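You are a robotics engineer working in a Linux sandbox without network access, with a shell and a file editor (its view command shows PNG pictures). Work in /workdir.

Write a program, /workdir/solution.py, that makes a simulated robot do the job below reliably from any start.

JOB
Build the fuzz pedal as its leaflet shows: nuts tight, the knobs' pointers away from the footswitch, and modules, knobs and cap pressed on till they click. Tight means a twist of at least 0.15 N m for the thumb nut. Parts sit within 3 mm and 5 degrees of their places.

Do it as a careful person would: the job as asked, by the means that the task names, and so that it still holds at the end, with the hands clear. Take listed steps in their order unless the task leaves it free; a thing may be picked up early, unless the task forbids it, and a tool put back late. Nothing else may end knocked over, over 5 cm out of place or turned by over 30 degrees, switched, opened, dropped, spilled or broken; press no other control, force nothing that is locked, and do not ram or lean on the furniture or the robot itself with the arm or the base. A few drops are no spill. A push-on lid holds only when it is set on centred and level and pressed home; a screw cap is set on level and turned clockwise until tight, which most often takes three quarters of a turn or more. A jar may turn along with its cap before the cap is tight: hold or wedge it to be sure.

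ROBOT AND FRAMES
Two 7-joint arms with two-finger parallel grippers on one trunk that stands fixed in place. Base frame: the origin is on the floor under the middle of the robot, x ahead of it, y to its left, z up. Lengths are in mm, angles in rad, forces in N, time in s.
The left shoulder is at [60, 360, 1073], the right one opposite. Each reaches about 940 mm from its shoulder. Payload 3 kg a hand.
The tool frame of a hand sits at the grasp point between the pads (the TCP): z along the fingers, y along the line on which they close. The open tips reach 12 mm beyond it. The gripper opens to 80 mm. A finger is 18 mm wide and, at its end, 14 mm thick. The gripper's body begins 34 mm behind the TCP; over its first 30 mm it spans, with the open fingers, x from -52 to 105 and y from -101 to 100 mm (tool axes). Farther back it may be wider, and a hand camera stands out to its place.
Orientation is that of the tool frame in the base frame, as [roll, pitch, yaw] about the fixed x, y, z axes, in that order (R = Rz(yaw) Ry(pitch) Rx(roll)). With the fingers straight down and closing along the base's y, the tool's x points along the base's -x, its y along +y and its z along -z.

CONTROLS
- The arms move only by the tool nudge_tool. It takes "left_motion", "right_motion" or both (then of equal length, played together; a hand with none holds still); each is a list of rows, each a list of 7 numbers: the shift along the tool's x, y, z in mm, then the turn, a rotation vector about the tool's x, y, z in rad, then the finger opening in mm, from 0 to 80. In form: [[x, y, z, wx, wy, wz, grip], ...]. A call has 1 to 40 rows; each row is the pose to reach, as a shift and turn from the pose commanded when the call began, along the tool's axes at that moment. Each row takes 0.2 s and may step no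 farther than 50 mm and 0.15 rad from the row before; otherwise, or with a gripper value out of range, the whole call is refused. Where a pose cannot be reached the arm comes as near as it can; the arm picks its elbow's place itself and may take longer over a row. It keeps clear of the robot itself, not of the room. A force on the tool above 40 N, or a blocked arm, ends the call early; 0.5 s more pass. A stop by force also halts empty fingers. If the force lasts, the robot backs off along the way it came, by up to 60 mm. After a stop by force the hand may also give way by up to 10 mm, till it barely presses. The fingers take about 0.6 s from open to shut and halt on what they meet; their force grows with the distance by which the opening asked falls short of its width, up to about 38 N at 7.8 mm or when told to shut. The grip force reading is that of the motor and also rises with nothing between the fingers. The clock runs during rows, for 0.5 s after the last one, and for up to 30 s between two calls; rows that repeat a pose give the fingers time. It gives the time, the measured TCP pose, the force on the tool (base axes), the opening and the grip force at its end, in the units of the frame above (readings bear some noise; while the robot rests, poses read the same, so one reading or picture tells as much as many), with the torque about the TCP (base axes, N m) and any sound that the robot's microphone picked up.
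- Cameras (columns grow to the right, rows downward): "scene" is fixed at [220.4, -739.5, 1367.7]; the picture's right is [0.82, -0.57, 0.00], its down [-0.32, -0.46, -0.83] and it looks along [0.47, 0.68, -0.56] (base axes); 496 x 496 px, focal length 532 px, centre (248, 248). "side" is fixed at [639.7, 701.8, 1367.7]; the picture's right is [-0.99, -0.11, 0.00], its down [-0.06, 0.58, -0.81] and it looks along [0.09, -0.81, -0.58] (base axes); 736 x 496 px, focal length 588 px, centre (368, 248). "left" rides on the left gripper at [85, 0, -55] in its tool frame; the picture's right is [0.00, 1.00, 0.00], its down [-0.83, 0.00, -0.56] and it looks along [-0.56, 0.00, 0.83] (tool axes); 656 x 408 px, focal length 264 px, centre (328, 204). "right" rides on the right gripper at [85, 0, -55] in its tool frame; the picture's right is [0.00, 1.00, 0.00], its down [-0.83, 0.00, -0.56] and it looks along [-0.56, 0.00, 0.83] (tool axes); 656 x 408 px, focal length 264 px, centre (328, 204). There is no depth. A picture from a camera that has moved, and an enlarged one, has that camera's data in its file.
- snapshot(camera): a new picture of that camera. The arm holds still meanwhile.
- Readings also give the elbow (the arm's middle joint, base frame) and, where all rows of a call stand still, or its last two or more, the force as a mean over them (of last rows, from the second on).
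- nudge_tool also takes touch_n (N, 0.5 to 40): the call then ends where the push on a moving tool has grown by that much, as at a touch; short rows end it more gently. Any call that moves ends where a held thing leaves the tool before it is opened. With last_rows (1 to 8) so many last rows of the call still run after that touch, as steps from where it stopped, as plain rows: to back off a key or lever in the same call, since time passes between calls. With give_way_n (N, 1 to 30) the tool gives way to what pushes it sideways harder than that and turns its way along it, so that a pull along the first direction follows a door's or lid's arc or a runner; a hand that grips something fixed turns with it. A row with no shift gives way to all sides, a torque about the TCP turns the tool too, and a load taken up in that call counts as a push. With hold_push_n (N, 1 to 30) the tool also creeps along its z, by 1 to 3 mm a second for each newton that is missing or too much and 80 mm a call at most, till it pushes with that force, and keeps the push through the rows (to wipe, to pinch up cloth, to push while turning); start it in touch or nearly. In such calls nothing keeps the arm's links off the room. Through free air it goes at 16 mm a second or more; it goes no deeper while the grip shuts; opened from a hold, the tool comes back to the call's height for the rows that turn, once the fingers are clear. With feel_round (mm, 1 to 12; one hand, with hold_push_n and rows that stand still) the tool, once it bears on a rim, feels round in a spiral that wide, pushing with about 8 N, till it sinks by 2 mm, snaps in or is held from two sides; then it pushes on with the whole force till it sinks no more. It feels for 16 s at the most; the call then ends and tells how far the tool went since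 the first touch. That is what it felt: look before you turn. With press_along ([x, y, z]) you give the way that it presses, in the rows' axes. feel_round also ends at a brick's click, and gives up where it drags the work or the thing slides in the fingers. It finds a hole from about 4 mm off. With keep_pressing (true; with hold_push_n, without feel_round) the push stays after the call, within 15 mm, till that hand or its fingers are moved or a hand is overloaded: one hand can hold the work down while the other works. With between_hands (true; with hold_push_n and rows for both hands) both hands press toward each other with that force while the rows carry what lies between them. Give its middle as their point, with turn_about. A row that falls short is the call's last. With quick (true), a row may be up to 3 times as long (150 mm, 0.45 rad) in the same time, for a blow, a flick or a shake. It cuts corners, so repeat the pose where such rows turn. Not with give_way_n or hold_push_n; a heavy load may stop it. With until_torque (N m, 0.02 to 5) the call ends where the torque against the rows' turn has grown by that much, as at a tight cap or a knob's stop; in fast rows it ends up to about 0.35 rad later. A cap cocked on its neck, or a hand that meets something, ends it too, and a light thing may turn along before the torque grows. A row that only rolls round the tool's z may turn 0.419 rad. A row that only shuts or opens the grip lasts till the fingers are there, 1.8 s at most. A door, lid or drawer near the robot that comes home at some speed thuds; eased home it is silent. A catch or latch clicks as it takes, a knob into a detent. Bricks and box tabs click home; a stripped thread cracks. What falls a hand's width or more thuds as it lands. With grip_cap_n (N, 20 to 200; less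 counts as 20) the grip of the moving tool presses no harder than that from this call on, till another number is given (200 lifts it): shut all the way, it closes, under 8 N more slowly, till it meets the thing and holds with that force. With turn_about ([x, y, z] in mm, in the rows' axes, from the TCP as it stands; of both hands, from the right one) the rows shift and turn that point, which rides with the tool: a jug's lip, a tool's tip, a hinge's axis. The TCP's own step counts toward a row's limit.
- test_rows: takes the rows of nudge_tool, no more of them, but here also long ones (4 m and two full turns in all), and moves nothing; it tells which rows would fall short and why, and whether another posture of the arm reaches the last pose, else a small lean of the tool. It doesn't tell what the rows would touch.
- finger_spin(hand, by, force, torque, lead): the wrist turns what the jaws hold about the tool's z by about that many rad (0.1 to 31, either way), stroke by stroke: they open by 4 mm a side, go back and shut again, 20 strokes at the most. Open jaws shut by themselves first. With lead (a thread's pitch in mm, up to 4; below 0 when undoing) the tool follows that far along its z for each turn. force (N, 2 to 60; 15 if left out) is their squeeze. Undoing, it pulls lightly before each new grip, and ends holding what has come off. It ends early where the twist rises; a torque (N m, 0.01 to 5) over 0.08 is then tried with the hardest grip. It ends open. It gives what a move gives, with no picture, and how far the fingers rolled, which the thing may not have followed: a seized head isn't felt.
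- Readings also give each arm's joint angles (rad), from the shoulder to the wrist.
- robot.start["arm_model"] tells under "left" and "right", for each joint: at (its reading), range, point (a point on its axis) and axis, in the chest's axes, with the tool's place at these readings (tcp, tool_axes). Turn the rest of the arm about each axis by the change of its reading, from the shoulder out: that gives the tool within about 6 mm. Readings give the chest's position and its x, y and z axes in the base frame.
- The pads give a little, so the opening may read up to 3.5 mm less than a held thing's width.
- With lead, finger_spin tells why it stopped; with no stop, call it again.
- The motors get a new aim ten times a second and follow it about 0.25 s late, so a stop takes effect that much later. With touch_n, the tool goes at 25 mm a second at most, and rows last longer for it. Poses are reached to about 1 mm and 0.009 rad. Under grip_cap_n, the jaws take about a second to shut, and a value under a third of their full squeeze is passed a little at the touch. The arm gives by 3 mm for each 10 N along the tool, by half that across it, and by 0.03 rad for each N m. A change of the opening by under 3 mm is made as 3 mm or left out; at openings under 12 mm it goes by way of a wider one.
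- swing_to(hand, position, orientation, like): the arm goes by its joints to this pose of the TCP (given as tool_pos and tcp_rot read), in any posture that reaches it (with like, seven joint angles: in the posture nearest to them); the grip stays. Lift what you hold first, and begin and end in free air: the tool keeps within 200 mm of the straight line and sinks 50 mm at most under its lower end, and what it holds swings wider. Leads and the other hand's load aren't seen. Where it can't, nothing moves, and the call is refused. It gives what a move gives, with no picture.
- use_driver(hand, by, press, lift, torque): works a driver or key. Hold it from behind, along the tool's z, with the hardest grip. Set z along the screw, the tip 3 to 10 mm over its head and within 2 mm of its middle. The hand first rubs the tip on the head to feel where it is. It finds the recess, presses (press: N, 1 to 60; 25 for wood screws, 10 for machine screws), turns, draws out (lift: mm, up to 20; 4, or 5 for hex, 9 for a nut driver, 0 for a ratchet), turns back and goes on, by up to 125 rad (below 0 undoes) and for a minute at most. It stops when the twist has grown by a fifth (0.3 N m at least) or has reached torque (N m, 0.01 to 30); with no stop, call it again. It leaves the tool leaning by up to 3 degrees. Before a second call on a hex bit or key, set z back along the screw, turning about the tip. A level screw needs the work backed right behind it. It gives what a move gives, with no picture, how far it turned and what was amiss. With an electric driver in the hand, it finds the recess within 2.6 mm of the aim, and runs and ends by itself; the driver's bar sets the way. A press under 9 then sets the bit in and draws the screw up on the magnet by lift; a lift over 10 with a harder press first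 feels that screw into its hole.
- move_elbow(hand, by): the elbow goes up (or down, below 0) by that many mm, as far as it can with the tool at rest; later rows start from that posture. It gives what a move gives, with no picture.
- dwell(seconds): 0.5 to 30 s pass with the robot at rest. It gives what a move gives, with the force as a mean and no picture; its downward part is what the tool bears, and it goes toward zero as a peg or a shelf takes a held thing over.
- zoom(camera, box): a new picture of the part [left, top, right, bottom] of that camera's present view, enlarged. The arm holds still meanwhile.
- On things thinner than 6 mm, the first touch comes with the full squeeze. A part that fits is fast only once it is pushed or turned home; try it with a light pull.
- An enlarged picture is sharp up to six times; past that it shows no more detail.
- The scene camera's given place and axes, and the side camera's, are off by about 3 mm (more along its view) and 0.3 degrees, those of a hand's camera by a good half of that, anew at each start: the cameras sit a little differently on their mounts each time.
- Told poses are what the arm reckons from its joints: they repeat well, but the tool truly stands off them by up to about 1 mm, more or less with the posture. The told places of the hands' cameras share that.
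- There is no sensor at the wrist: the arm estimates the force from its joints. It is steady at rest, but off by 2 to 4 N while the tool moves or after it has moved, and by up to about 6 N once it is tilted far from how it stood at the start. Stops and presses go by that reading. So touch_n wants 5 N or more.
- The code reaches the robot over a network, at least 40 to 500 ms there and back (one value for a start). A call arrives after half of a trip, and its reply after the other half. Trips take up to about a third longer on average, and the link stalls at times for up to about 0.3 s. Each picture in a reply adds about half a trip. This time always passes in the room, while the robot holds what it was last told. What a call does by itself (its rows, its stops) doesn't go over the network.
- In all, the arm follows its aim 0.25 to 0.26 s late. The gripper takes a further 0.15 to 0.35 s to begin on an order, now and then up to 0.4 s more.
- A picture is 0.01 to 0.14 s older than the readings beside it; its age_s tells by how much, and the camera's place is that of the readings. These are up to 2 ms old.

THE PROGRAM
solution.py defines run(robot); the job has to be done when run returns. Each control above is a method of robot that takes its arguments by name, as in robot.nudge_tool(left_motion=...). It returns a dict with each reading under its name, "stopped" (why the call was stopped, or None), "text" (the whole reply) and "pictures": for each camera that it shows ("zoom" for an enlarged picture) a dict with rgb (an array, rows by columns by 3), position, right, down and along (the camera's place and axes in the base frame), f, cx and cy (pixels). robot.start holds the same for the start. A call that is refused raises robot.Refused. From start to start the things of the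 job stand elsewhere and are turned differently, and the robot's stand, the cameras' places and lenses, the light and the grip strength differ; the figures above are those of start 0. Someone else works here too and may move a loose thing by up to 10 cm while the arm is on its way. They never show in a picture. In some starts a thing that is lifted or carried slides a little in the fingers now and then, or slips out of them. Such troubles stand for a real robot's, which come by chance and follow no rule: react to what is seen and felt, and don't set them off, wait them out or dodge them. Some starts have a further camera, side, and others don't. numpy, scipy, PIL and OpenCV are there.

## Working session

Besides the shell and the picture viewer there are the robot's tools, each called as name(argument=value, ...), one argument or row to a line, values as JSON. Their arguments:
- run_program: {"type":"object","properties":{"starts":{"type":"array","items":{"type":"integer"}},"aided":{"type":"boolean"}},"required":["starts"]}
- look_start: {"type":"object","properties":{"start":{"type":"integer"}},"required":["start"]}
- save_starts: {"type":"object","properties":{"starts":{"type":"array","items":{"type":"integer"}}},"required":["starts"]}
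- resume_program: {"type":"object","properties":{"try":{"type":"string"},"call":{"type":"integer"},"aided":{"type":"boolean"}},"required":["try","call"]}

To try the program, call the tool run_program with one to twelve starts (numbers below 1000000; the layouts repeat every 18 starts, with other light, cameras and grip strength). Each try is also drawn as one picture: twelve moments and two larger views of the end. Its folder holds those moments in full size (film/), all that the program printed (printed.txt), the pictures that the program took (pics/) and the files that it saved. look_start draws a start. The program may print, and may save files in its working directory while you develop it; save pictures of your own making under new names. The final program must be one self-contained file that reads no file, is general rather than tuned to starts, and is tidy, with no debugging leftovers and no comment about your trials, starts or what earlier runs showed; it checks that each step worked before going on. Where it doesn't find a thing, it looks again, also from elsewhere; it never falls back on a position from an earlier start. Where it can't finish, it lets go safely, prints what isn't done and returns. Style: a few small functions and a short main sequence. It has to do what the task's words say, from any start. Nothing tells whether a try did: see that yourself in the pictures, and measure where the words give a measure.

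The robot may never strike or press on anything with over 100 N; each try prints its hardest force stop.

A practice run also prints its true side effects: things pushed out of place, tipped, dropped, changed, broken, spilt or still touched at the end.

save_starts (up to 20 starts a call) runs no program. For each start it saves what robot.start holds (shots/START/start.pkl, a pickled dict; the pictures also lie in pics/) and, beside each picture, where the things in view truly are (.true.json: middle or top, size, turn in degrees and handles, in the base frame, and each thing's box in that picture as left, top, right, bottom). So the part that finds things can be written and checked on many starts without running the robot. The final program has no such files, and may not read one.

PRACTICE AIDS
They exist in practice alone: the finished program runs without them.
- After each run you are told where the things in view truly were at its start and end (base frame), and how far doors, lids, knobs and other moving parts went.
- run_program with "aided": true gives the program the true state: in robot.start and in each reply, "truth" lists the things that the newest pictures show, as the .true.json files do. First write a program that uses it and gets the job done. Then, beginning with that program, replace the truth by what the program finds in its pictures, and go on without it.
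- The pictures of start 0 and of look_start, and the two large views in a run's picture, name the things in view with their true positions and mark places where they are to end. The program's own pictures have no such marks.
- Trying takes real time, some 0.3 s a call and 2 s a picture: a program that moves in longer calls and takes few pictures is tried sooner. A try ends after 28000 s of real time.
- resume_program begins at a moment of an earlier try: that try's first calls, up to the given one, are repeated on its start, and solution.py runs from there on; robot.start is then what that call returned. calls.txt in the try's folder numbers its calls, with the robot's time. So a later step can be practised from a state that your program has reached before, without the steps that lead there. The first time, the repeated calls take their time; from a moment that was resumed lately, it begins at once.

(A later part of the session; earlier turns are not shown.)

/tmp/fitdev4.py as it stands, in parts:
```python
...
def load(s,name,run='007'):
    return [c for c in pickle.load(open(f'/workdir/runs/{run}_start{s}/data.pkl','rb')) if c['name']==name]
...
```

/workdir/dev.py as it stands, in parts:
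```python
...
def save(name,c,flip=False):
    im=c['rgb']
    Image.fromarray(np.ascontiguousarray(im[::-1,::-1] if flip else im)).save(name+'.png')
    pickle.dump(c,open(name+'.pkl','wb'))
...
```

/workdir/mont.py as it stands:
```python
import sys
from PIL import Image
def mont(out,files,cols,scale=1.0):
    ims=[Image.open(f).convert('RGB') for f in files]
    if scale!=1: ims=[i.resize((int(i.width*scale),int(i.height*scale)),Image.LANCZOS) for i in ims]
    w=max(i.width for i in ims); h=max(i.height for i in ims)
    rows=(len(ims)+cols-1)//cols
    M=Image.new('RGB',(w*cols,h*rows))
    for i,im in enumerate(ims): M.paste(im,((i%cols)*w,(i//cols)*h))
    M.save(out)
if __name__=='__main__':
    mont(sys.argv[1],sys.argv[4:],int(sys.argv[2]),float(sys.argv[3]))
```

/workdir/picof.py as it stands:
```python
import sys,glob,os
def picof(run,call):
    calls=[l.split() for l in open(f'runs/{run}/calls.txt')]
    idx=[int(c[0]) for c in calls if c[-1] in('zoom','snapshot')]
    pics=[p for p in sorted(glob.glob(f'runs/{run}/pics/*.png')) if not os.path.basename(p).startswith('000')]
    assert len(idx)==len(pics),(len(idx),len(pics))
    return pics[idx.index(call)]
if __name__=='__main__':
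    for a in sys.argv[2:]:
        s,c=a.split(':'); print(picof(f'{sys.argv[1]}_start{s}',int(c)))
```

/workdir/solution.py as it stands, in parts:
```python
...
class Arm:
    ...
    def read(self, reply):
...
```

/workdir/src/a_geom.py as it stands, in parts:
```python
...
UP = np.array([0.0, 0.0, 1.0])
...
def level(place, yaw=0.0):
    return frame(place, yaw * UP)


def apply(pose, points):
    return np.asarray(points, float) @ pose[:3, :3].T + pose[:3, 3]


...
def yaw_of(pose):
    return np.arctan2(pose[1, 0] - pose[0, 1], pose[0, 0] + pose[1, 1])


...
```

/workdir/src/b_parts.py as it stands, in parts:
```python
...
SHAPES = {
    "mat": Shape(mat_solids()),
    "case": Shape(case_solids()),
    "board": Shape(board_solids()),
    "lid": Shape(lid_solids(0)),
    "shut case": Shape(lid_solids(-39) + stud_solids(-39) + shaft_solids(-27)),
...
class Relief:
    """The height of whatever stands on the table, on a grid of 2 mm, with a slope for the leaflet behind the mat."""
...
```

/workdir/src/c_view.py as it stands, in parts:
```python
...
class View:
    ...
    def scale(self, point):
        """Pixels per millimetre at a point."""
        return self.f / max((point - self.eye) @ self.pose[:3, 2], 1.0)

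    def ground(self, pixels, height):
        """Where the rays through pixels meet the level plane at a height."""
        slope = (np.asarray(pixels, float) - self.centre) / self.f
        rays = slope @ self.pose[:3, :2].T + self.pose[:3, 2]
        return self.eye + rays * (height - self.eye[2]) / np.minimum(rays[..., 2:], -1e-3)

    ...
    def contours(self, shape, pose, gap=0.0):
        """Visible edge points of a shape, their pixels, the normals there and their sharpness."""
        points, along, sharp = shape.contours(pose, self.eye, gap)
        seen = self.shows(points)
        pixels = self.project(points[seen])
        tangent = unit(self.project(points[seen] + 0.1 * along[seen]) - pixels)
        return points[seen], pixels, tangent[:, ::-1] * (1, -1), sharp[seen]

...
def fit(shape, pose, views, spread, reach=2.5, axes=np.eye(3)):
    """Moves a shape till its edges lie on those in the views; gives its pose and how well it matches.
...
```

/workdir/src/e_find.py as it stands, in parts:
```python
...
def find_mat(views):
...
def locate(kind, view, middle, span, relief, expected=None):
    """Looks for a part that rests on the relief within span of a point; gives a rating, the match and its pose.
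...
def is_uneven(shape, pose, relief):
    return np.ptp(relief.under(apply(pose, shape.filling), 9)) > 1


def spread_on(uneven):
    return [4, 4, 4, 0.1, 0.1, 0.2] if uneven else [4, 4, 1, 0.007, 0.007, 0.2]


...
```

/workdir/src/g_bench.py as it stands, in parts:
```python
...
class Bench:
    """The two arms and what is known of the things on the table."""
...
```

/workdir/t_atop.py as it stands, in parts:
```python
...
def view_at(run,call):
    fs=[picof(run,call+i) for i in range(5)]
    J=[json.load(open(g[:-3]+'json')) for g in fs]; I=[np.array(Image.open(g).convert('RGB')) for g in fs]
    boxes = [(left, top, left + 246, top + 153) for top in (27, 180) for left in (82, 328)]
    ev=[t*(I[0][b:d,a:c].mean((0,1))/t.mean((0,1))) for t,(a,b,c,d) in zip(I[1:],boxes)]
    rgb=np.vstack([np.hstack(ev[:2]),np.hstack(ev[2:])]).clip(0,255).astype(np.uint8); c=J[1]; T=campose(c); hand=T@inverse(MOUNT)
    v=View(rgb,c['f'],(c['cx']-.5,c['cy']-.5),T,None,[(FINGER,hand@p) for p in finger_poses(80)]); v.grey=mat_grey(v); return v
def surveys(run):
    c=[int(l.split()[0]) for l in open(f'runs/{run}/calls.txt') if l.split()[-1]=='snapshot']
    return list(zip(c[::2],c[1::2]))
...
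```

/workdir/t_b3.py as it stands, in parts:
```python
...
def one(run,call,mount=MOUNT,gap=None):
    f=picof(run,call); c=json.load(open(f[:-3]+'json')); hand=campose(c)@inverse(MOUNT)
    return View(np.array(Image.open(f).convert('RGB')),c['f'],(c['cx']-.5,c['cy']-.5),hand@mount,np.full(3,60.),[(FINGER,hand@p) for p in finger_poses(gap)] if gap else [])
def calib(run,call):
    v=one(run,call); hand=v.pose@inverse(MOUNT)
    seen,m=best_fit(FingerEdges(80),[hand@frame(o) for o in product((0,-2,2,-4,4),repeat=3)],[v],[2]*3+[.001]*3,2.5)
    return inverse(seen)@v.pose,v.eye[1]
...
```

run_program(
  starts=[165,166,167,168,169,170,20001,30010,40019,50028,60037,70046],
)

```text
start 165: the program ran to its end; ended at 1128 s after 543 calls; force stops 1, the hardest at 40 N; side effects: none; picture: runs/077_start165/film.png
truly, at the start (base frame, mm): nine volt battery middle [698.0, 376.0, 757.0], turned -147.0 degrees; circuit board middle [854.0, 343.0, 775.0], turned -135.0 degrees; pedal lid middle [817.0, -184.0, 767.0], turned 37.0 degrees; red clipping module middle [630.0, 139.0, 754.0], turned 81.0 degrees; yellow clipping module middle [727.0, 262.0, 754.0], turned 64.0 degrees; thumb nut middle [711.0, -30.0, 754.0], turned 177.0 degrees; thumb nut middle [612.0, -92.0, 754.0], turned 177.0 degrees; pedal knob middle [619.0, -160.0, 756.0], turned 163.0 degrees; pedal knob middle [643.0, -196.0, 756.0], turned 103.0 degrees; pedal knob middle [642.0, -288.0, 756.0], turned 94.0 degrees; footswitch cap middle [611.0, -7.0, 754.0], turned -132.0 degrees; pedal board middle [753.0, 36.0, 748.0], turned -90.0 degrees; pedal case middle [808.0, 36.0, 776.0], turned -90.0 degrees
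truly, at the end (base frame, mm): nine volt battery middle [776.0, 72.0, 763.0], turned -90.0 degrees; circuit board middle [808.0, 35.0, 782.0], turned -90.0 degrees; pedal lid middle [807.0, 35.0, 798.0], turned -90.0 degrees; red clipping module middle [822.0, 56.0, 771.0], turned -90.0 degrees; yellow clipping module middle [822.0, 14.0, 771.0], turned 90.0 degrees; thumb nut middle [808.0, -25.0, 797.0], turned 102.0 degrees; thumb nut middle [808.0, 96.0, 797.0], turned 156.0 degrees; pedal knob middle [846.0, 78.0, 801.0], turned -91.0 degrees; pedal knob middle [846.0, 36.0, 801.0], turned -91.0 degrees; pedal knob middle [846.0, -6.0, 801.0], turned -90.0 degrees; footswitch cap middle [769.0, 35.0, 801.0], turned -128.0 degrees

start 166: the program ran to its end; ended at 1220 s after 563 calls; force stops 0; side effects: none; picture: runs/077_start166/film.png
truly, at the start (base frame, mm): nine volt battery middle [663.0, 370.0, 757.0], turned -69.0 degrees; circuit board middle [889.0, 325.0, 777.0], turned 168.0 degrees; pedal lid middle [820.0, -181.0, 767.0], turned -176.0 degrees; red clipping module middle [643.0, -52.0, 754.0], turned 169.0 degrees; yellow clipping module middle [658.0, -134.0, 754.0], turned -37.0 degrees; thumb nut middle [735.0, 270.0, 754.0], turned 115.0 degrees; thumb nut middle [816.0, 180.0, 754.0], turned -120.0 degrees; pedal knob middle [782.0, -69.0, 756.0], turned 160.0 degrees; pedal knob middle [724.0, -74.0, 756.0], turned 162.0 degrees; pedal knob middle [739.0, -283.0, 756.0], turned 15.0 degrees; footswitch cap middle [615.0, 62.0, 754.0], turned 93.0 degrees; pedal board middle [753.0, 36.0, 748.0], turned -90.0 degrees; pedal case middle [808.0, 36.0, 776.0], turned -90.0 degrees
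truly, at the end (base frame, mm): nine volt battery middle [778.0, 74.0, 763.0], turned -90.0 degrees; circuit board middle [809.0, 37.0, 782.0], turned -90.0 degrees; pedal lid middle [808.0, 36.0, 798.0], turned -90.0 degrees; red clipping module middle [824.0, 58.0, 771.0], turned -90.0 degrees; yellow clipping module middle [823.0, 16.0, 771.0], turned -90.0 degrees; thumb nut middle [811.0, 97.0, 797.0], turned 75.0 degrees; thumb nut middle [810.0, -24.0, 797.0], turned -165.0 degrees; pedal knob middle [848.0, 36.0, 801.0], turned -89.0 degrees; pedal knob middle [847.0, -6.0, 801.0], turned -91.0 degrees; pedal knob middle [848.0, 78.0, 801.0], turned -91.0 degrees; footswitch cap middle [771.0, 37.0, 801.0], turned 28.0 degrees

start 167: the program ran to its end; ended at 969 s after 512 calls; force stops 0; side effects: none; picture: runs/077_start167/film.png
truly, at the start (base frame, mm): nine volt battery middle [707.0, 377.0, 753.0], turned -5.0 degrees; circuit board middle [785.0, 242.0, 778.0], turned -134.0 degrees; pedal lid middle [823.0, -259.0, 767.0], turned -90.0 degrees; red clipping module middle [603.0, 215.0, 754.0], turned 91.0 degrees; yellow clipping module middle [664.0, -39.0, 754.0], turned -38.0 degrees; thumb nut middle [619.0, -76.0, 754.0], turned -50.0 degrees; thumb nut middle [634.0, 5.0, 754.0], turned -178.0 degrees; pedal knob middle [734.0, -249.0, 756.0], turned 3.0 degrees; pedal knob middle [740.0, -189.0, 756.0], turned 7.0 degrees; pedal knob middle [663.0, -382.0, 756.0], turned 83.0 degrees; footswitch cap middle [765.0, -123.0, 754.0], turned -44.0 degrees; pedal board middle [753.0, -14.0, 748.0], turned -90.0 degrees; pedal case middle [808.0, -14.0, 776.0], turned -90.0 degrees
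truly, at the end (base frame, mm): nine volt battery middle [777.0, 22.0, 763.0], turned -90.0 degrees; circuit board middle [808.0, -15.0, 782.0], turned -90.0 degrees; pedal lid middle [807.0, -15.0, 798.0], turned -90.0 degrees; red clipping module middle [822.0, 6.0, 771.0], turned -89.0 degrees; yellow clipping module middle [822.0, -36.0, 771.0], turned -90.0 degrees; thumb nut middle [809.0, -75.0, 797.0], turned -83.0 degrees; thumb nut middle [809.0, 46.0, 797.0], turned 130.0 degrees; pedal knob middle [846.0, 27.0, 801.0], turned -90.0 degrees; pedal knob middle [846.0, -57.0, 801.0], turned -90.0 degrees; pedal knob middle [846.0, -15.0, 801.0], turned -89.0 degrees; footswitch cap middle [769.0, -15.0, 801.0], turned -42.0 degrees

start 168: the program ran to its end; ended at 1092 s after 554 calls; force stops 2, the hardest at 40 N; side effects: none; picture: runs/077_start168/film.png
truly, at the start (base frame, mm): nine volt battery middle [759.0, 325.0, 757.0], turned 164.0 degrees; circuit board middle [628.0, 312.0, 770.0], turned 165.0 degrees; pedal lid middle [823.0, -259.0, 767.0], turned -90.0 degrees; red clipping module middle [665.0, -45.0, 754.0], turned -180.0 degrees; yellow clipping module middle [606.0, 158.0, 754.0], turned -155.0 degrees; thumb nut middle [834.0, 137.0, 754.0], turned -150.0 degrees; thumb nut middle [644.0, -197.0, 754.0], turned 175.0 degrees; pedal knob middle [625.0, -263.0, 756.0], turned -113.0 degrees; pedal knob middle [616.0, -47.0, 756.0], turned -179.0 degrees; pedal knob middle [732.0, -277.0, 756.0], turned -64.0 degrees; footswitch cap middle [784.0, -153.0, 754.0], turned -23.0 degrees; pedal board middle [753.0, -14.0, 748.0], turned -90.0 degrees; pedal case middle [808.0, -14.0, 776.0], turned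 -90.0 degrees
truly, at the end (base frame, mm): nine volt battery middle [776.0, 24.0, 763.0], turned -91.0 degrees; circuit board middle [807.0, -15.0, 782.0], turned -90.0 degrees; pedal lid middle [806.0, -14.0, 798.0], turned -90.0 degrees; red clipping module middle [822.0, 6.0, 771.0], turned -90.0 degrees; yellow clipping module middle [822.0, -36.0, 771.0], turned -91.0 degrees; thumb nut middle [807.0, -75.0, 797.0], turned 127.0 degrees; thumb nut middle [808.0, 46.0, 797.0], turned 164.0 degrees; pedal knob middle [846.0, 27.0, 801.0], turned -89.0 degrees; pedal knob middle [846.0, -57.0, 801.0], turned -89.0 degrees; pedal knob middle [846.0, -15.0, 801.0], turned -90.0 degrees; footswitch cap middle [769.0, -14.0, 801.0], turned -22.0 degrees

start 169: the program ran to its end; ended at 1218 s after 576 calls; force stops 1, the hardest at 40 N; side effects: none; picture: runs/077_start169/film.png
truly, at the start (base frame, mm): nine volt battery middle [749.0, 367.0, 757.0], turned -31.0 degrees; circuit board middle [898.0, 339.0, 776.0], turned 3.0 degrees; pedal lid middle [640.0, 94.0, 759.0], turned -173.0 degrees; red clipping module middle [873.0, 230.0, 754.0], turned 71.0 degrees; yellow clipping module middle [678.0, -2.0, 754.0], turned 53.0 degrees; thumb nut middle [617.0, -111.0, 754.0], turned 166.0 degrees; thumb nut middle [600.0, 380.0, 754.0], turned -8.0 degrees; pedal knob middle [869.0, -29.0, 756.0], turned 91.0 degrees; pedal knob middle [718.0, -3.0, 756.0], turned 127.0 degrees; pedal knob middle [752.0, -245.0, 756.0], turned 179.0 degrees; footswitch cap middle [632.0, -34.0, 754.0], turned -31.0 degrees; pedal board middle [753.0, 86.0, 748.0], turned -90.0 degrees; pedal case middle [808.0, 86.0, 776.0], turned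 -90.0 degrees
truly, at the end (base frame, mm): nine volt battery middle [779.0, 123.0, 763.0], turned -90.0 degrees; circuit board middle [810.0, 86.0, 782.0], turned -90.0 degrees; pedal lid middle [809.0, 85.0, 798.0], turned -90.0 degrees; red clipping module middle [825.0, 107.0, 771.0], turned -90.0 degrees; yellow clipping module middle [824.0, 65.0, 771.0], turned -90.0 degrees; thumb nut middle [809.0, 25.0, 797.0], turned 134.0 degrees; thumb nut middle [810.0, 146.0, 797.0], turned -85.0 degrees; pedal knob middle [848.0, 43.0, 801.0], turned -91.0 degrees; pedal knob middle [849.0, 127.0, 801.0], turned -90.0 degrees; pedal knob middle [848.0, 85.0, 801.0], turned -90.0 degrees; footswitch cap middle [771.0, 86.0, 801.0], turned -1.0 degrees

start 170: the program ran to its end; ended at 1242 s after 613 calls; force stops 1, the hardest at 40 N; side effects: none; picture: runs/077_start170/film.png
truly, at the start (base frame, mm): nine volt battery middle [652.0, 439.0, 757.0], turned -86.0 degrees; circuit board middle [763.0, 397.0, 770.0], turned -39.0 degrees; pedal lid middle [803.0, -165.0, 767.0], turned -59.0 degrees; red clipping module middle [630.0, 33.0, 754.0], turned -73.0 degrees; yellow clipping module middle [696.0, 33.0, 754.0], turned -115.0 degrees; thumb nut middle [847.0, 231.0, 754.0], turned -39.0 degrees; thumb nut middle [609.0, 176.0, 754.0], turned -1.0 degrees; pedal knob middle [610.0, -149.0, 756.0], turned 158.0 degrees; pedal knob middle [641.0, -83.0, 756.0], turned 70.0 degrees; pedal knob middle [695.0, -296.0, 751.0], turned 38.0 degrees; footswitch cap middle [689.0, -30.0, 754.0], turned -22.0 degrees; pedal board middle [753.0, 86.0, 748.0], turned -90.0 degrees; pedal case middle [808.0, 86.0, 776.0], turned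 -90.0 degrees
truly, at the end (base frame, mm): nine volt battery middle [778.0, 123.0, 763.0], turned -90.0 degrees; circuit board middle [809.0, 85.0, 782.0], turned -90.0 degrees; pedal lid middle [808.0, 85.0, 798.0], turned -90.0 degrees; red clipping module middle [824.0, 106.0, 771.0], turned -90.0 degrees; yellow clipping module middle [824.0, 64.0, 771.0], turned 90.0 degrees; thumb nut middle [809.0, 24.0, 797.0], turned -148.0 degrees; thumb nut middle [810.0, 145.0, 797.0], turned -47.0 degrees; pedal knob middle [848.0, 127.0, 801.0], turned -89.0 degrees; pedal knob middle [848.0, 43.0, 801.0], turned -91.0 degrees; pedal knob middle [848.0, 85.0, 801.0], turned -89.0 degrees; footswitch cap middle [771.0, 85.0, 801.0], turned -101.0 degrees

start 20001: the program ran to its end; ended at 1069 s after 576 calls; force stops 0; side effects: none; picture: runs/077_start20001/film.png
truly, at the start (base frame, mm): nine volt battery middle [698.0, 376.0, 757.0], turned -147.0 degrees; circuit board middle [854.0, 343.0, 775.0], turned -135.0 degrees; pedal lid middle [817.0, -184.0, 767.0], turned 37.0 degrees; red clipping module middle [630.0, 139.0, 754.0], turned 81.0 degrees; yellow clipping module middle [727.0, 262.0, 754.0], turned 64.0 degrees; thumb nut middle [711.0, -30.0, 754.0], turned 177.0 degrees; thumb nut middle [612.0, -92.0, 754.0], turned 177.0 degrees; pedal knob middle [619.0, -160.0, 756.0], turned 164.0 degrees; pedal knob middle [643.0, -196.0, 756.0], turned 103.0 degrees; pedal knob middle [642.0, -288.0, 756.0], turned 94.0 degrees; footswitch cap middle [611.0, -7.0, 754.0], turned -132.0 degrees; pedal board middle [753.0, 36.0, 748.0], turned -90.0 degrees; pedal case middle [808.0, 36.0, 776.0], turned -90.0 degrees
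truly, at the end (base frame, mm): nine volt battery middle [777.0, 74.0, 763.0], turned -90.0 degrees; circuit board middle [808.0, 37.0, 782.0], turned -90.0 degrees; pedal lid middle [807.0, 37.0, 798.0], turned -90.0 degrees; red clipping module middle [823.0, 58.0, 771.0], turned -90.0 degrees; yellow clipping module middle [823.0, 16.0, 771.0], turned 90.0 degrees; thumb nut middle [808.0, -24.0, 797.0], turned -164.0 degrees; thumb nut middle [809.0, 97.0, 797.0], turned 173.0 degrees; pedal knob middle [847.0, 79.0, 801.0], turned -90.0 degrees; pedal knob middle [847.0, 37.0, 801.0], turned -89.0 degrees; pedal knob middle [847.0, -5.0, 801.0], turned -91.0 degrees; footswitch cap middle [770.0, 37.0, 801.0], turned -127.0 degrees

start 30010: the program ran to its end; ended at 1062 s after 500 calls; force stops 0; side effects: none; picture: runs/077_start30010/film.png
truly, at the start (base frame, mm): nine volt battery middle [663.0, 370.0, 757.0], turned -69.0 degrees; circuit board middle [889.0, 326.0, 777.0], turned 169.0 degrees; pedal lid middle [820.0, -181.0, 767.0], turned -176.0 degrees; red clipping module middle [643.0, -52.0, 754.0], turned 169.0 degrees; yellow clipping module middle [658.0, -134.0, 754.0], turned -37.0 degrees; thumb nut middle [735.0, 270.0, 754.0], turned 115.0 degrees; thumb nut middle [816.0, 180.0, 754.0], turned -120.0 degrees; pedal knob middle [782.0, -69.0, 756.0], turned 160.0 degrees; pedal knob middle [724.0, -74.0, 756.0], turned 162.0 degrees; pedal knob middle [739.0, -283.0, 756.0], turned 15.0 degrees; footswitch cap middle [615.0, 62.0, 754.0], turned 93.0 degrees; pedal board middle [753.0, 36.0, 748.0], turned -90.0 degrees; pedal case middle [808.0, 36.0, 776.0], turned -90.0 degrees
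truly, at the end (base frame, mm): nine volt battery middle [776.0, 74.0, 763.0], turned -90.0 degrees; circuit board middle [808.0, 37.0, 782.0], turned -90.0 degrees; pedal lid middle [807.0, 37.0, 798.0], turned -90.0 degrees; red clipping module middle [823.0, 58.0, 771.0], turned 90.0 degrees; yellow clipping module middle [823.0, 16.0, 771.0], turned -90.0 degrees; thumb nut middle [808.0, 97.0, 797.0], turned 81.0 degrees; thumb nut middle [809.0, -24.0, 797.0], turned -175.0 degrees; pedal knob middle [847.0, -4.0, 801.0], turned -89.0 degrees; pedal knob middle [847.0, 38.0, 801.0], turned -91.0 degrees; pedal knob middle [846.0, 80.0, 801.0], turned -90.0 degrees; footswitch cap middle [770.0, 37.0, 801.0], turned 73.0 degrees

start 40019: the program ran to its end; ended at 1050 s after 578 calls; force stops 0; side effects: none; picture: runs/077_start40019/film.png
truly, at the start (base frame, mm): nine volt battery middle [707.0, 377.0, 753.0], turned -5.0 degrees; circuit board middle [785.0, 242.0, 778.0], turned -134.0 degrees; pedal lid middle [823.0, -259.0, 767.0], turned -90.0 degrees; red clipping module middle [603.0, 215.0, 754.0], turned 91.0 degrees; yellow clipping module middle [664.0, -39.0, 754.0], turned -38.0 degrees; thumb nut middle [619.0, -76.0, 754.0], turned -50.0 degrees; thumb nut middle [634.0, 5.0, 754.0], turned -178.0 degrees; pedal knob middle [734.0, -249.0, 756.0], turned 3.0 degrees; pedal knob middle [740.0, -189.0, 756.0], turned 7.0 degrees; pedal knob middle [663.0, -382.0, 756.0], turned 83.0 degrees; footswitch cap middle [765.0, -123.0, 754.0], turned -44.0 degrees; pedal board middle [753.0, -14.0, 748.0], turned -90.0 degrees; pedal case middle [808.0, -14.0, 776.0], turned -90.0 degrees
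truly, at the end (base frame, mm): nine volt battery middle [777.0, 23.0, 763.0], turned -90.0 degrees; circuit board middle [808.0, -15.0, 782.0], turned -90.0 degrees; pedal lid middle [807.0, -14.0, 798.0], turned -90.0 degrees; red clipping module middle [823.0, 6.0, 771.0], turned 90.0 degrees; yellow clipping module middle [823.0, -36.0, 771.0], turned -90.0 degrees; thumb nut middle [809.0, -75.0, 797.0], turned -96.0 degrees; thumb nut middle [810.0, 46.0, 797.0], turned 156.0 degrees; pedal knob middle [846.0, -57.0, 801.0], turned -91.0 degrees; pedal knob middle [847.0, -15.0, 801.0], turned -91.0 degrees; pedal knob middle [847.0, 27.0, 801.0], turned -90.0 degrees; footswitch cap middle [770.0, -15.0, 801.0], turned -9.0 degrees

start 50028: the program ran to its end; ended at 1110 s after 569 calls; force stops 0; side effects: none; picture: runs/077_start50028/film.png
truly, at the start (base frame, mm): nine volt battery middle [759.0, 325.0, 757.0], turned 164.0 degrees; circuit board middle [628.0, 312.0, 770.0], turned 165.0 degrees; pedal lid middle [823.0, -259.0, 767.0], turned -90.0 degrees; red clipping module middle [665.0, -45.0, 754.0], turned -180.0 degrees; yellow clipping module middle [606.0, 158.0, 754.0], turned -155.0 degrees; thumb nut middle [834.0, 137.0, 754.0], turned -150.0 degrees; thumb nut middle [644.0, -197.0, 754.0], turned 175.0 degrees; pedal knob middle [625.0, -263.0, 756.0], turned -113.0 degrees; pedal knob middle [616.0, -47.0, 756.0], turned -179.0 degrees; pedal knob middle [732.0, -277.0, 756.0], turned -64.0 degrees; footswitch cap middle [784.0, -153.0, 754.0], turned -23.0 degrees; pedal board middle [753.0, -14.0, 748.0], turned -90.0 degrees; pedal case middle [808.0, -14.0, 776.0], turned -90.0 degrees
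truly, at the end (base frame, mm): nine volt battery middle [776.0, 23.0, 763.0], turned -90.0 degrees; circuit board middle [808.0, -15.0, 782.0], turned -90.0 degrees; pedal lid middle [807.0, -14.0, 798.0], turned -90.0 degrees; red clipping module middle [823.0, 6.0, 771.0], turned -90.0 degrees; yellow clipping module middle [823.0, -36.0, 771.0], turned -90.0 degrees; thumb nut middle [808.0, -75.0, 797.0], turned 129.0 degrees; thumb nut middle [808.0, 46.0, 797.0], turned 162.0 degrees; pedal knob middle [847.0, 27.0, 801.0], turned -89.0 degrees; pedal knob middle [847.0, -57.0, 801.0], turned -89.0 degrees; pedal knob middle [847.0, -15.0, 801.0], turned -89.0 degrees; footswitch cap middle [770.0, -15.0, 801.0], turned 2.0 degrees

start 60037: the program ran to its end; ended at 1132 s after 583 calls; force stops 0; side effects: none; picture: runs/077_start60037/film.png
truly, at the start (base frame, mm): nine volt battery middle [749.0, 367.0, 757.0], turned -31.0 degrees; circuit board middle [898.0, 339.0, 776.0], turned 3.0 degrees; pedal lid middle [640.0, 94.0, 759.0], turned -173.0 degrees; red clipping module middle [873.0, 230.0, 754.0], turned 71.0 degrees; yellow clipping module middle [678.0, -2.0, 754.0], turned 53.0 degrees; thumb nut middle [617.0, -111.0, 754.0], turned 166.0 degrees; thumb nut middle [600.0, 380.0, 754.0], turned -8.0 degrees; pedal knob middle [869.0, -29.0, 756.0], turned 91.0 degrees; pedal knob middle [718.0, -3.0, 756.0], turned 127.0 degrees; pedal knob middle [752.0, -245.0, 756.0], turned 179.0 degrees; footswitch cap middle [632.0, -34.0, 754.0], turned -31.0 degrees; pedal board middle [753.0, 86.0, 748.0], turned -90.0 degrees
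truly, at the end (base frame, mm): nine volt battery middle [777.0, 124.0, 763.0], turned -90.0 degrees; circuit board middle [808.0, 86.0, 782.0], turned -90.0 degrees; pedal lid middle [807.0, 86.0, 798.0], turned -90.0 degrees; red clipping module middle [823.0, 107.0, 771.0], turned 89.0 degrees; yellow clipping module middle [823.0, 65.0, 771.0], turned 90.0 degrees; thumb nut middle [809.0, 146.0, 797.0], turned 133.0 degrees; thumb nut middle [809.0, 25.0, 797.0], turned -78.0 degrees; pedal knob middle [847.0, 43.0, 801.0], turned -89.0 degrees; pedal knob middle [847.0, 127.0, 801.0], turned -90.0 degrees; pedal knob middle [847.0, 85.0, 801.0], turned -89.0 degrees; footswitch cap middle [770.0, 86.0, 801.0], turned -57.0 degrees

start 70046: the program ran to its end; ended at 1116 s after 578 calls; force stops 0; side effects: none; picture: runs/077_start70046/film.png
truly, at the start (base frame, mm): nine volt battery middle [652.0, 439.0, 757.0], turned -86.0 degrees; circuit board middle [763.0, 397.0, 770.0], turned -39.0 degrees; pedal lid middle [803.0, -165.0, 767.0], turned -59.0 degrees; red clipping module middle [630.0, 33.0, 754.0], turned -73.0 degrees; yellow clipping module middle [696.0, 33.0, 754.0], turned -115.0 degrees; thumb nut middle [847.0, 231.0, 754.0], turned -39.0 degrees; thumb nut middle [609.0, 176.0, 754.0], turned -1.0 degrees; pedal knob middle [610.0, -149.0, 756.0], turned 158.0 degrees; pedal knob middle [641.0, -83.0, 756.0], turned 70.0 degrees; pedal knob middle [695.0, -296.0, 751.0], turned 38.0 degrees; footswitch cap middle [689.0, -30.0, 754.0], turned -22.0 degrees; pedal board middle [753.0, 86.0, 748.0], turned -90.0 degrees; pedal case middle [808.0, 86.0, 776.0], turned -90.0 degrees
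truly, at the end (base frame, mm): nine volt battery middle [777.0, 123.0, 763.0], turned -90.0 degrees; circuit board middle [809.0, 85.0, 782.0], turned -89.0 degrees; pedal lid middle [808.0, 86.0, 798.0], turned -90.0 degrees; red clipping module middle [823.0, 106.0, 771.0], turned 91.0 degrees; yellow clipping module middle [823.0, 64.0, 771.0], turned 90.0 degrees; thumb nut middle [809.0, 25.0, 797.0], turned -108.0 degrees; thumb nut middle [809.0, 146.0, 797.0], turned -45.0 degrees; pedal knob middle [847.0, 127.0, 801.0], turned -90.0 degrees; pedal knob middle [847.0, 43.0, 801.0], turned -91.0 degrees; pedal knob middle [847.0, 85.0, 801.0], turned -89.0 degrees; footswitch cap middle [770.0, 84.0, 801.0], turned -2.0 degrees
```

```bash
cd /workdir; cmp solution.py solution_073.py && echo same; python - <<'E'
import glob,subprocess
from picof import picof
files=[]
for d in sorted(glob.glob('runs/077_*')):
    run=d.split('/')[1]
    calls=[l.split() for l in open(d+'/calls.txt')]
    sn=[int(c[0]) for c in calls if c[-1]=='snapshot']
    print(run,'printed',len(open(d+'/printed.txt').read()),'surveys at',sn[2::2])
    for s in sn[2::2]:
        z=[int(c[0]) for c in calls if c[-1]=='zoom' and int(c[0])<s][-1]
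        print('   last zoom',z,' '.join(f"{c[0]}:{float(c[1])-float(calls[int(c[0])-2][1]):.1f}" for c in calls[z:s]))
        files.append(picof(run,z))
subprocess.run(['python','mont.py','v/a.jpg','4','0.5',*files])
E
```

```text
same
077_start165 printed 0 surveys at []
077_start166 printed 0 surveys at [35, 55]
   last zoom 22 23:2.0 24:2.0 25:1.1 26:1.7 27:1.3 28:1.2 29:1.5 30:2.1 31:1.8 32:2.1 33:4.8 34:1.7 35:0.2
   last zoom 51 52:2.1 53:2.0 54:5.0 55:0.4
077_start167 printed 0 surveys at []
077_start168 printed 0 surveys at [57, 110]
   last zoom 53 54:3.4 55:1.5 56:3.0 57:0.1
   last zoom 95 96:1.7 97:2.0 98:1.4 99:1.7 100:4.7 101:1.2 102:1.1 103:1.5 104:1.8 105:1.7 106:1.6 107:4.6 108:4.8 109:1.5 110:0.1
077_start169 printed 0 surveys at []
077_start170 printed 0 surveys at [26, 289, 386]
   last zoom 22 23:3.3 24:2.0 25:3.8 26:0.2
   last zoom 281 282:1.9 283:1.0 284:1.9 285:1.8 286:1.4 287:1.7 288:4.0 289:0.2
   last zoom 376 377:2.3 378:1.4 379:1.0 380:1.5 381:1.9 382:1.5 383:1.6 384:4.7 385:1.4 386:0.2
077_start20001 printed 0 surveys at [313]
   last zoom 309 310:4.5 311:1.6 312:4.4 313:0.1
077_start30010 printed 0 surveys at []
077_start40019 printed 0 surveys at [324, 505]
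   last zoom 320 321:4.3 322:1.6 323:3.9 324:0.1
   last zoom 501 502:1.8 503:1.8 504:4.6 505:0.0
077_start50028 printed 0 surveys at [41]
   last zoom 37 38:7.1 39:1.4 40:4.7 41:0.1
077_start60037 printed 0 surveys at []
077_start70046 printed 0 surveys at [28, 119]
   last zoom 23 24:1.9 25:1.4 26:4.6 27:1.5 28:0.2
   last zoom 109 110:2.1 111:1.3 112:1.1 113:1.4 114:1.8 115:1.4 116:1.6 117:4.6 118:2.6 119:0.1
```

View /workdir/v/a.jpg

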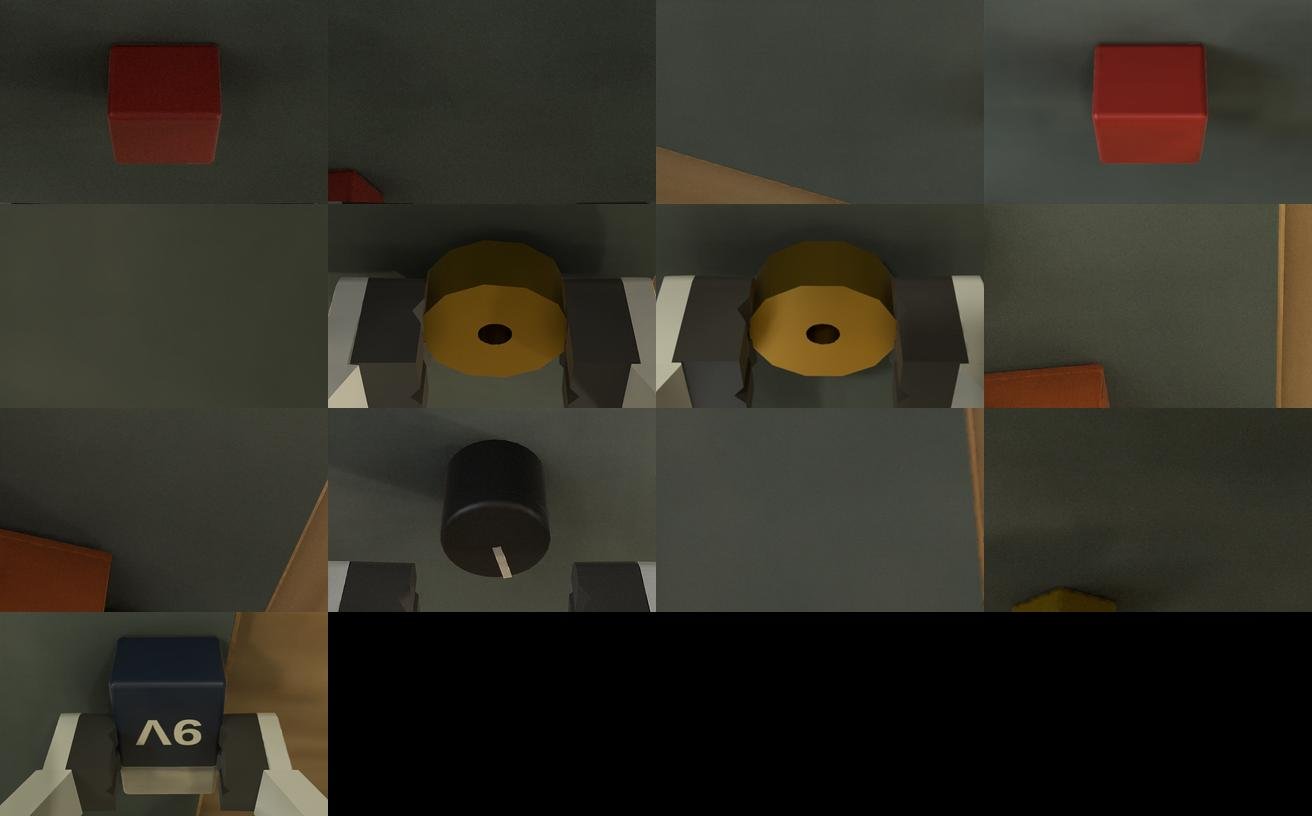

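```bash
cd /workdir; awk '$1>=488 && $1<=526 {printf "%s:%s ", $1, $4}' runs/077_start40019/calls.txt; echo; python - <<'E'
import subprocess
from picof import picof
run='077_start40019'
calls=[l.split() for l in open('runs/'+run+'/calls.txt')]
z=[int(c[0]) for c in calls if c[-1] in('zoom','snapshot') and 488<=int(c[0])<=505]+[int(c[0]) for c in calls if c[-1]=='zoom' and 516<=int(c[0])<=526]
print(z)
subprocess.run(['python','mont.py','v/a.jpg','3','0.6',*[picof(run,c) for c in z]])
E
```

```text
488:zoom 489:nudge_tool 490:nudge_tool 491:nudge_tool 492:nudge_tool 493:nudge_tool 494:nudge_tool 495:zoom 496:zoom 497:nudge_tool 498:zoom 499:nudge_tool 500:nudge_tool 501:zoom 502:nudge_tool 503:nudge_tool 504:nudge_tool 505:snapshot 506:zoom 507:zoom 508:zoom 509:zoom 510:nudge_tool 511:snapshot 512:zoom 513:zoom 514:zoom 515:zoom 516:nudge_tool 517:nudge_tool 518:zoom 519:nudge_tool 520:nudge_tool 521:zoom 522:nudge_tool 523:nudge_tool 524:nudge_tool 525:zoom 526:nudge_tool 
[488, 495, 496, 498, 501, 505, 518, 521, 525]
```

View /workdir/v/a.jpg

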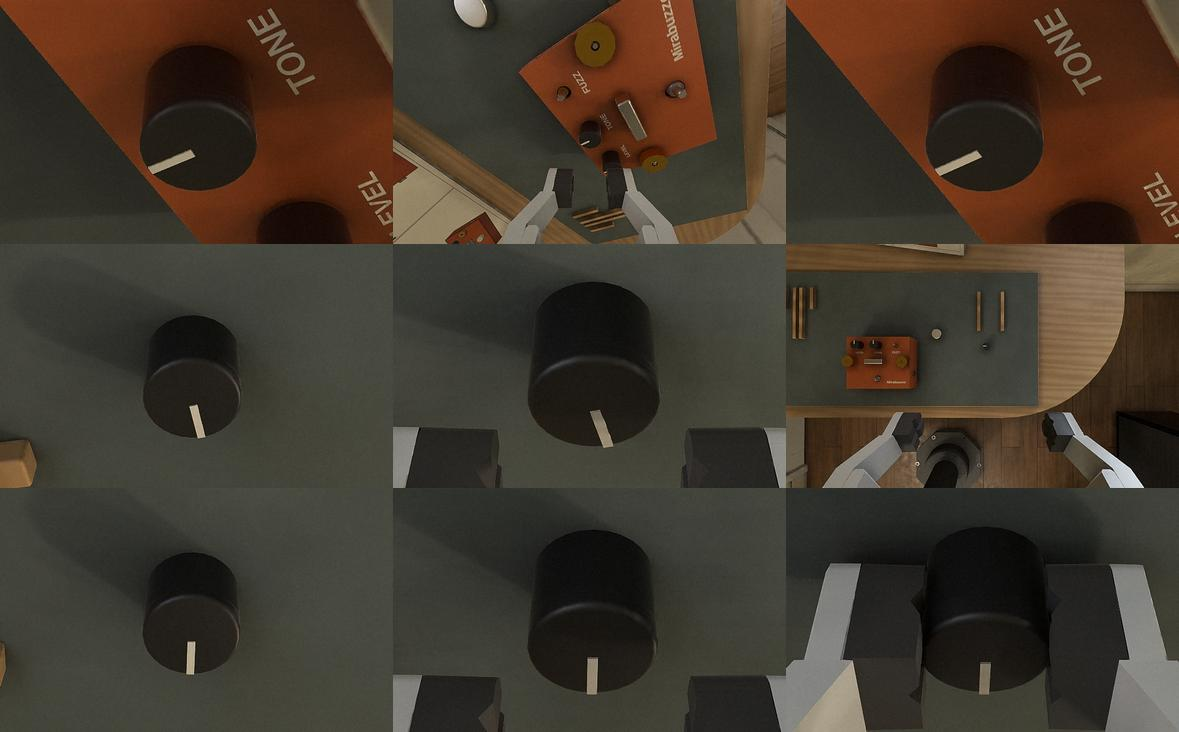

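```bash
cd /workdir; cat lib.py; echo ----; cat t_b5.py; echo ----; cat t_b3.py | head -40; python picof.py 077 40019:3 40019:498 40019:501; awk '$1<=16 {printf "%s:%s ", $1, $4}' runs/077_start40019/calls.txt; cat $(python picof.py 077 40019:501 | sed s/png/json/)
```

```text
import glob,pickle,sys,time
for _f in sorted(glob.glob('/workdir/src/[a-h]_*.py')): exec(compile(open(_f).read(),_f,'exec'))
np.set_printoptions(precision=2, suppress=True, linewidth=170)
----
exec(open('t_b3.py').read().split("if __name__=='__main__':\n  run")[0].replace('exec(open','exec(open',1))
class R: start=pickle.load(open('shots/3/start.pkl','rb')); Refused=KeyError
run='071_start134'; S=surveys(run); M=[calib(run,c-1) for c in S[0]]
b=Bench(R); b.mat=find_mat([view_at(run,c) for c in S[0]])
known=pedal_at(level((688.5,12.5,747.7),np.radians(-1.7)),9); b.reserved=finished_pedal(known[0].pose)
views=[view_at(run,c) for c in S[3]]
cap=find_parts('cap',1,views,b.mat,known)[0][1]; known.append(cap)
r,k=find_parts('knob',1,views,b.mat,known)[0]; b.parts=known+[k]; print(r,k.middle,k.pose[:3,2].round(2))
def plans():
    rel=b.relief(k); t0=time.time(); P=list(picks(b,k,rel)); SU=list(stand_ups(b,k,rel)); p=plan_aside(b,k)
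    print('  picks',len(P),'standups',len(SU),'inverted',k.inverted,'plan',p and (round(p.cost,2),p.arm.name,p.goal[:3,3].round(),p.goal[:3,2].round(1)),f'{time.time()-t0:.0f}s')
plans()
for c in (530,532):
    v=one(run,c,M[1][0],25); v.grey=views[0].grey
    r,m,pose=locate('knob',v.behind(known),k.middle,12,b.relief(k),k.pose); k.pose=pose; print(c,round(r,2),round(m,2),k.middle.round(1),pose[:3,2].round(2)); plans()
pickle.dump((k.pose,cap.pose,b.mat.pose),open('/tmp/b5.pkl','wb'))
----
exec(open('t_atop.py').read().split("if __name__")[0])
def one(run,call,mount=MOUNT,gap=None):
    f=picof(run,call); c=json.load(open(f[:-3]+'json')); hand=campose(c)@inverse(MOUNT)
    return View(np.array(Image.open(f).convert('RGB')),c['f'],(c['cx']-.5,c['cy']-.5),hand@mount,np.full(3,60.),[(FINGER,hand@p) for p in finger_poses(gap)] if gap else [])
def calib(run,call):
    v=one(run,call); hand=v.pose@inverse(MOUNT)
    seen,m=best_fit(FingerEdges(80),[hand@frame(o) for o in product((0,-2,2,-4,4),repeat=3)],[v],[2]*3+[.001]*3,2.5)
    return inverse(seen)@v.pose,v.eye[1]
if __name__=='__main__':
  run='070_start99'; M=[calib(run,c-1) for c in surveys(run)[0]]; print([(m[:3,3].round(1),y) for m,y in M])
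  for mount,_ in M:
    v=one(run,500,mount,22); S=SHAPES['shut case']
    P,m=max((fit(S,sweep(S,level((690+dx,dy,786.7),a),v,[16,4]),[v],[4,4,3,.003,.003,.02]) for dx in(0,-15) for dy in(-30,-10,10) for a in (-.15,0,.15)),key=lambda r:r[1])
    print('pedal',round(m,2),P[:3,3],np.degrees(yaw_of(P)))
    w=one(run,501,mount,22); k=Part('knob',P@level((40,-42,5)))
    for d in (-0.05,0,0.05,0.1):
        s,m=fit(k.shape,turned(k.pose,d*UP),[w],[2,2,2,.03,.03,.08],1.5); print(d,round(m,2),np.degrees(turn_of(s@inverse(k.pose))).round(1),(s-k.pose)[:3,3].round(1))
  def ov(view,shape,pose):
    im=view.rgb.copy()
    for p in view.contours(shape,pose,4/view.scale(apply(pose,shape.middle)))[1]: cv2.circle(im,tuple(int(round(x)) for x in p),1,(0,255,255),-1)
    return im
  Image.fromarray(np.hstack([ov(v,S,P),ov(w,k.shape,k.pose)])).save('v/a.jpg',quality=92)
runs/077_start40019/pics/004_zoom.png
runs/077_start40019/pics/548_zoom.png
runs/077_start40019/pics/551_zoom.png
1:nudge_tool 2:nudge_tool 3:zoom 4:snapshot 5:zoom 6:zoom 7:zoom 8:zoom 9:nudge_tool 10:nudge_tool 11:zoom 12:snapshot 13:zoom 14:zoom 15:zoom 16:zoom {"position": [716.5, -332.0, 838.1], "right": [-0.9785, 0.206, -0.0003], "down": [0.1704, 0.8101, 0.5608], "along": [0.1158, 0.5487, -0.8279], "f": 1292.2, "cx": 328.0, "cy": -72.6, "age_s": 0.087}
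```

```bash
cd /workdir; cat > t_b7.py <<'E'
exec(open('t_b3.py').read().split("if __name__=='__main__':\n  run")[0])
class R: start=pickle.load(open('shots/3/start.pkl','rb')); Refused=KeyError
run='077_start40019'; S=surveys(run); M=[calib(run,c-1) for c in S[0]]
mount=[m for m,y in M if y<0][0]
b=Bench(R); V=[view_at(run,c) for c in S[0]]; b.mat=find_mat(V); rel=Relief(b.mat,[])
grey=min(V,key=lambda v:v.eye[1]).grey
ims=[]
def ov(view,shape,pose):
    im=view.rgb.copy()
    for p in view.contours(shape,pose,4/view.scale(apply(pose,shape.middle)))[1]: cv2.circle(im,tuple(int(round(x)) for x in p),1,(0,255,255),-1)
    return im
for a,c in ((498,501),(518,521)):
    hi,lo=one(run,a,mount,25),one(run,c,mount,25); hi.grey=lo.grey=grey
    mid=hi.ground(hi.size/2,b.mat.pose[2,3]+8); K=SHAPES['knob']
    r,m,pose=locate('knob',hi,mid,12,rel,level(mid-8*UP)); un=is_uneven(K,pose,rel)
    print(a,round(r,2),round(m,2),pose[:3,3],pose[:3,2],un)
    p2,m2=fit(K,pose,[hi,lo],spread_on(un),1.5); print('  joint',round(m2,2),p2[:3,3],np.degrees(yaw_of(p2)))
    for v in (hi,lo):
        p3,m3=fit(K,pose,[v],spread_on(un),1.5); print('  single',round(m3,2),p3[:3,3],np.degrees(yaw_of(p3)))
    ims.append(np.hstack([ov(hi,K,p2),ov(lo,K,p2)]))
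Image.fromarray(np.vstack(ims)).save('v/a.jpg',quality=90)
E
python t_b7.py
```

```text
498 2.02 0.85 [ 734.51 -249.85  746.72] [0. 0. 1.] False
  joint 0.23 [ 734.46 -249.85  746.69] 93.22925456418737
  single 0.85 [ 734.46 -249.96  746.88] 93.43077012913567
  single 0.75 [ 733.44 -249.84  746.69] 81.71853623324526
518 2.02 0.89 [ 733.17 -249.48  746.34] [0. 0. 1.] False
  joint 0.86 [ 733.31 -249.67  746.61] 94.0268408356074
  single 0.89 [ 733.15 -249.56  746.42] 93.68041734215373
  single 0.87 [ 733.43 -249.68  746.61] 93.5873538958008
```

View /workdir/v/a.jpg

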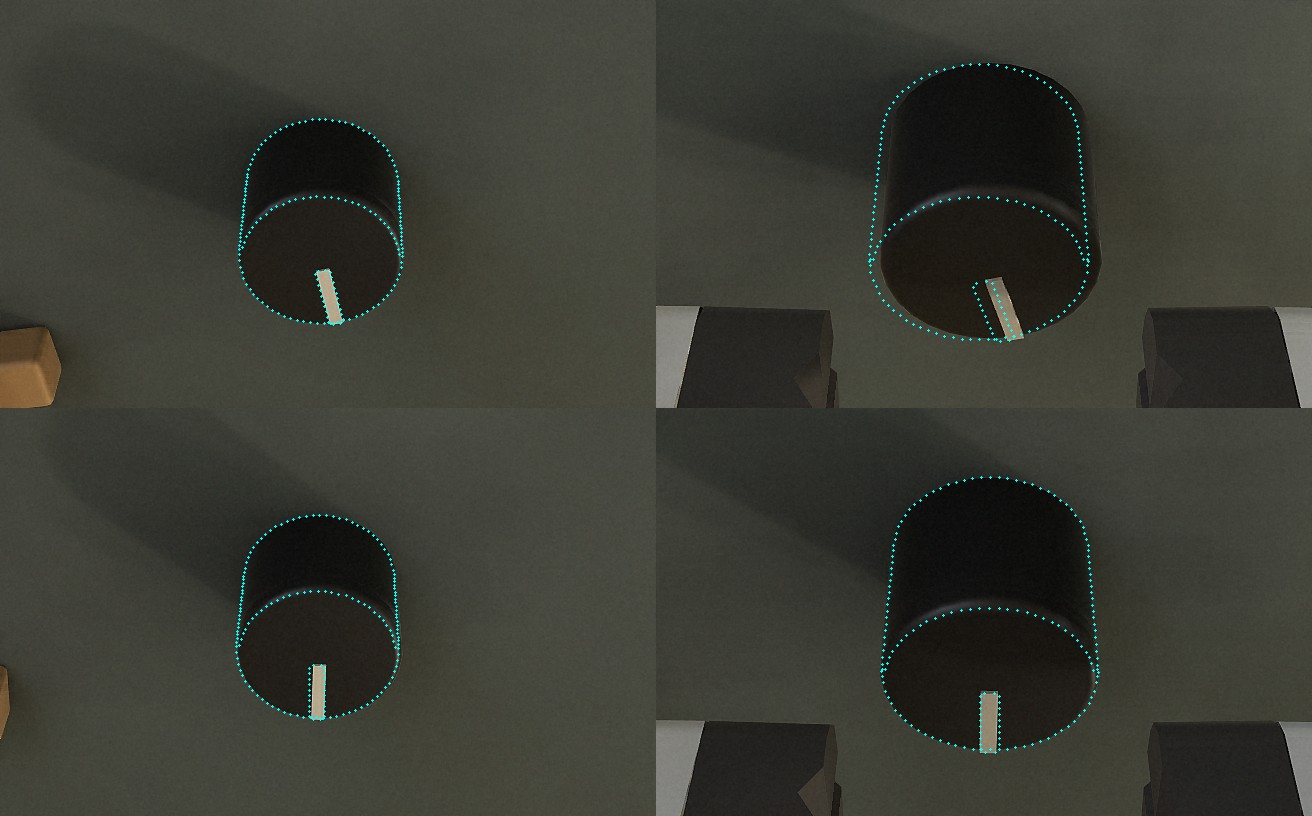

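```bash
cd /workdir; cmp solution.py runs/077_start70046/solution.py && cmp solution.py runs/073_start153/solution.py && echo "solution.py is the file that ran in both batches"
```

```text
solution.py is the file that ran in both batches
```

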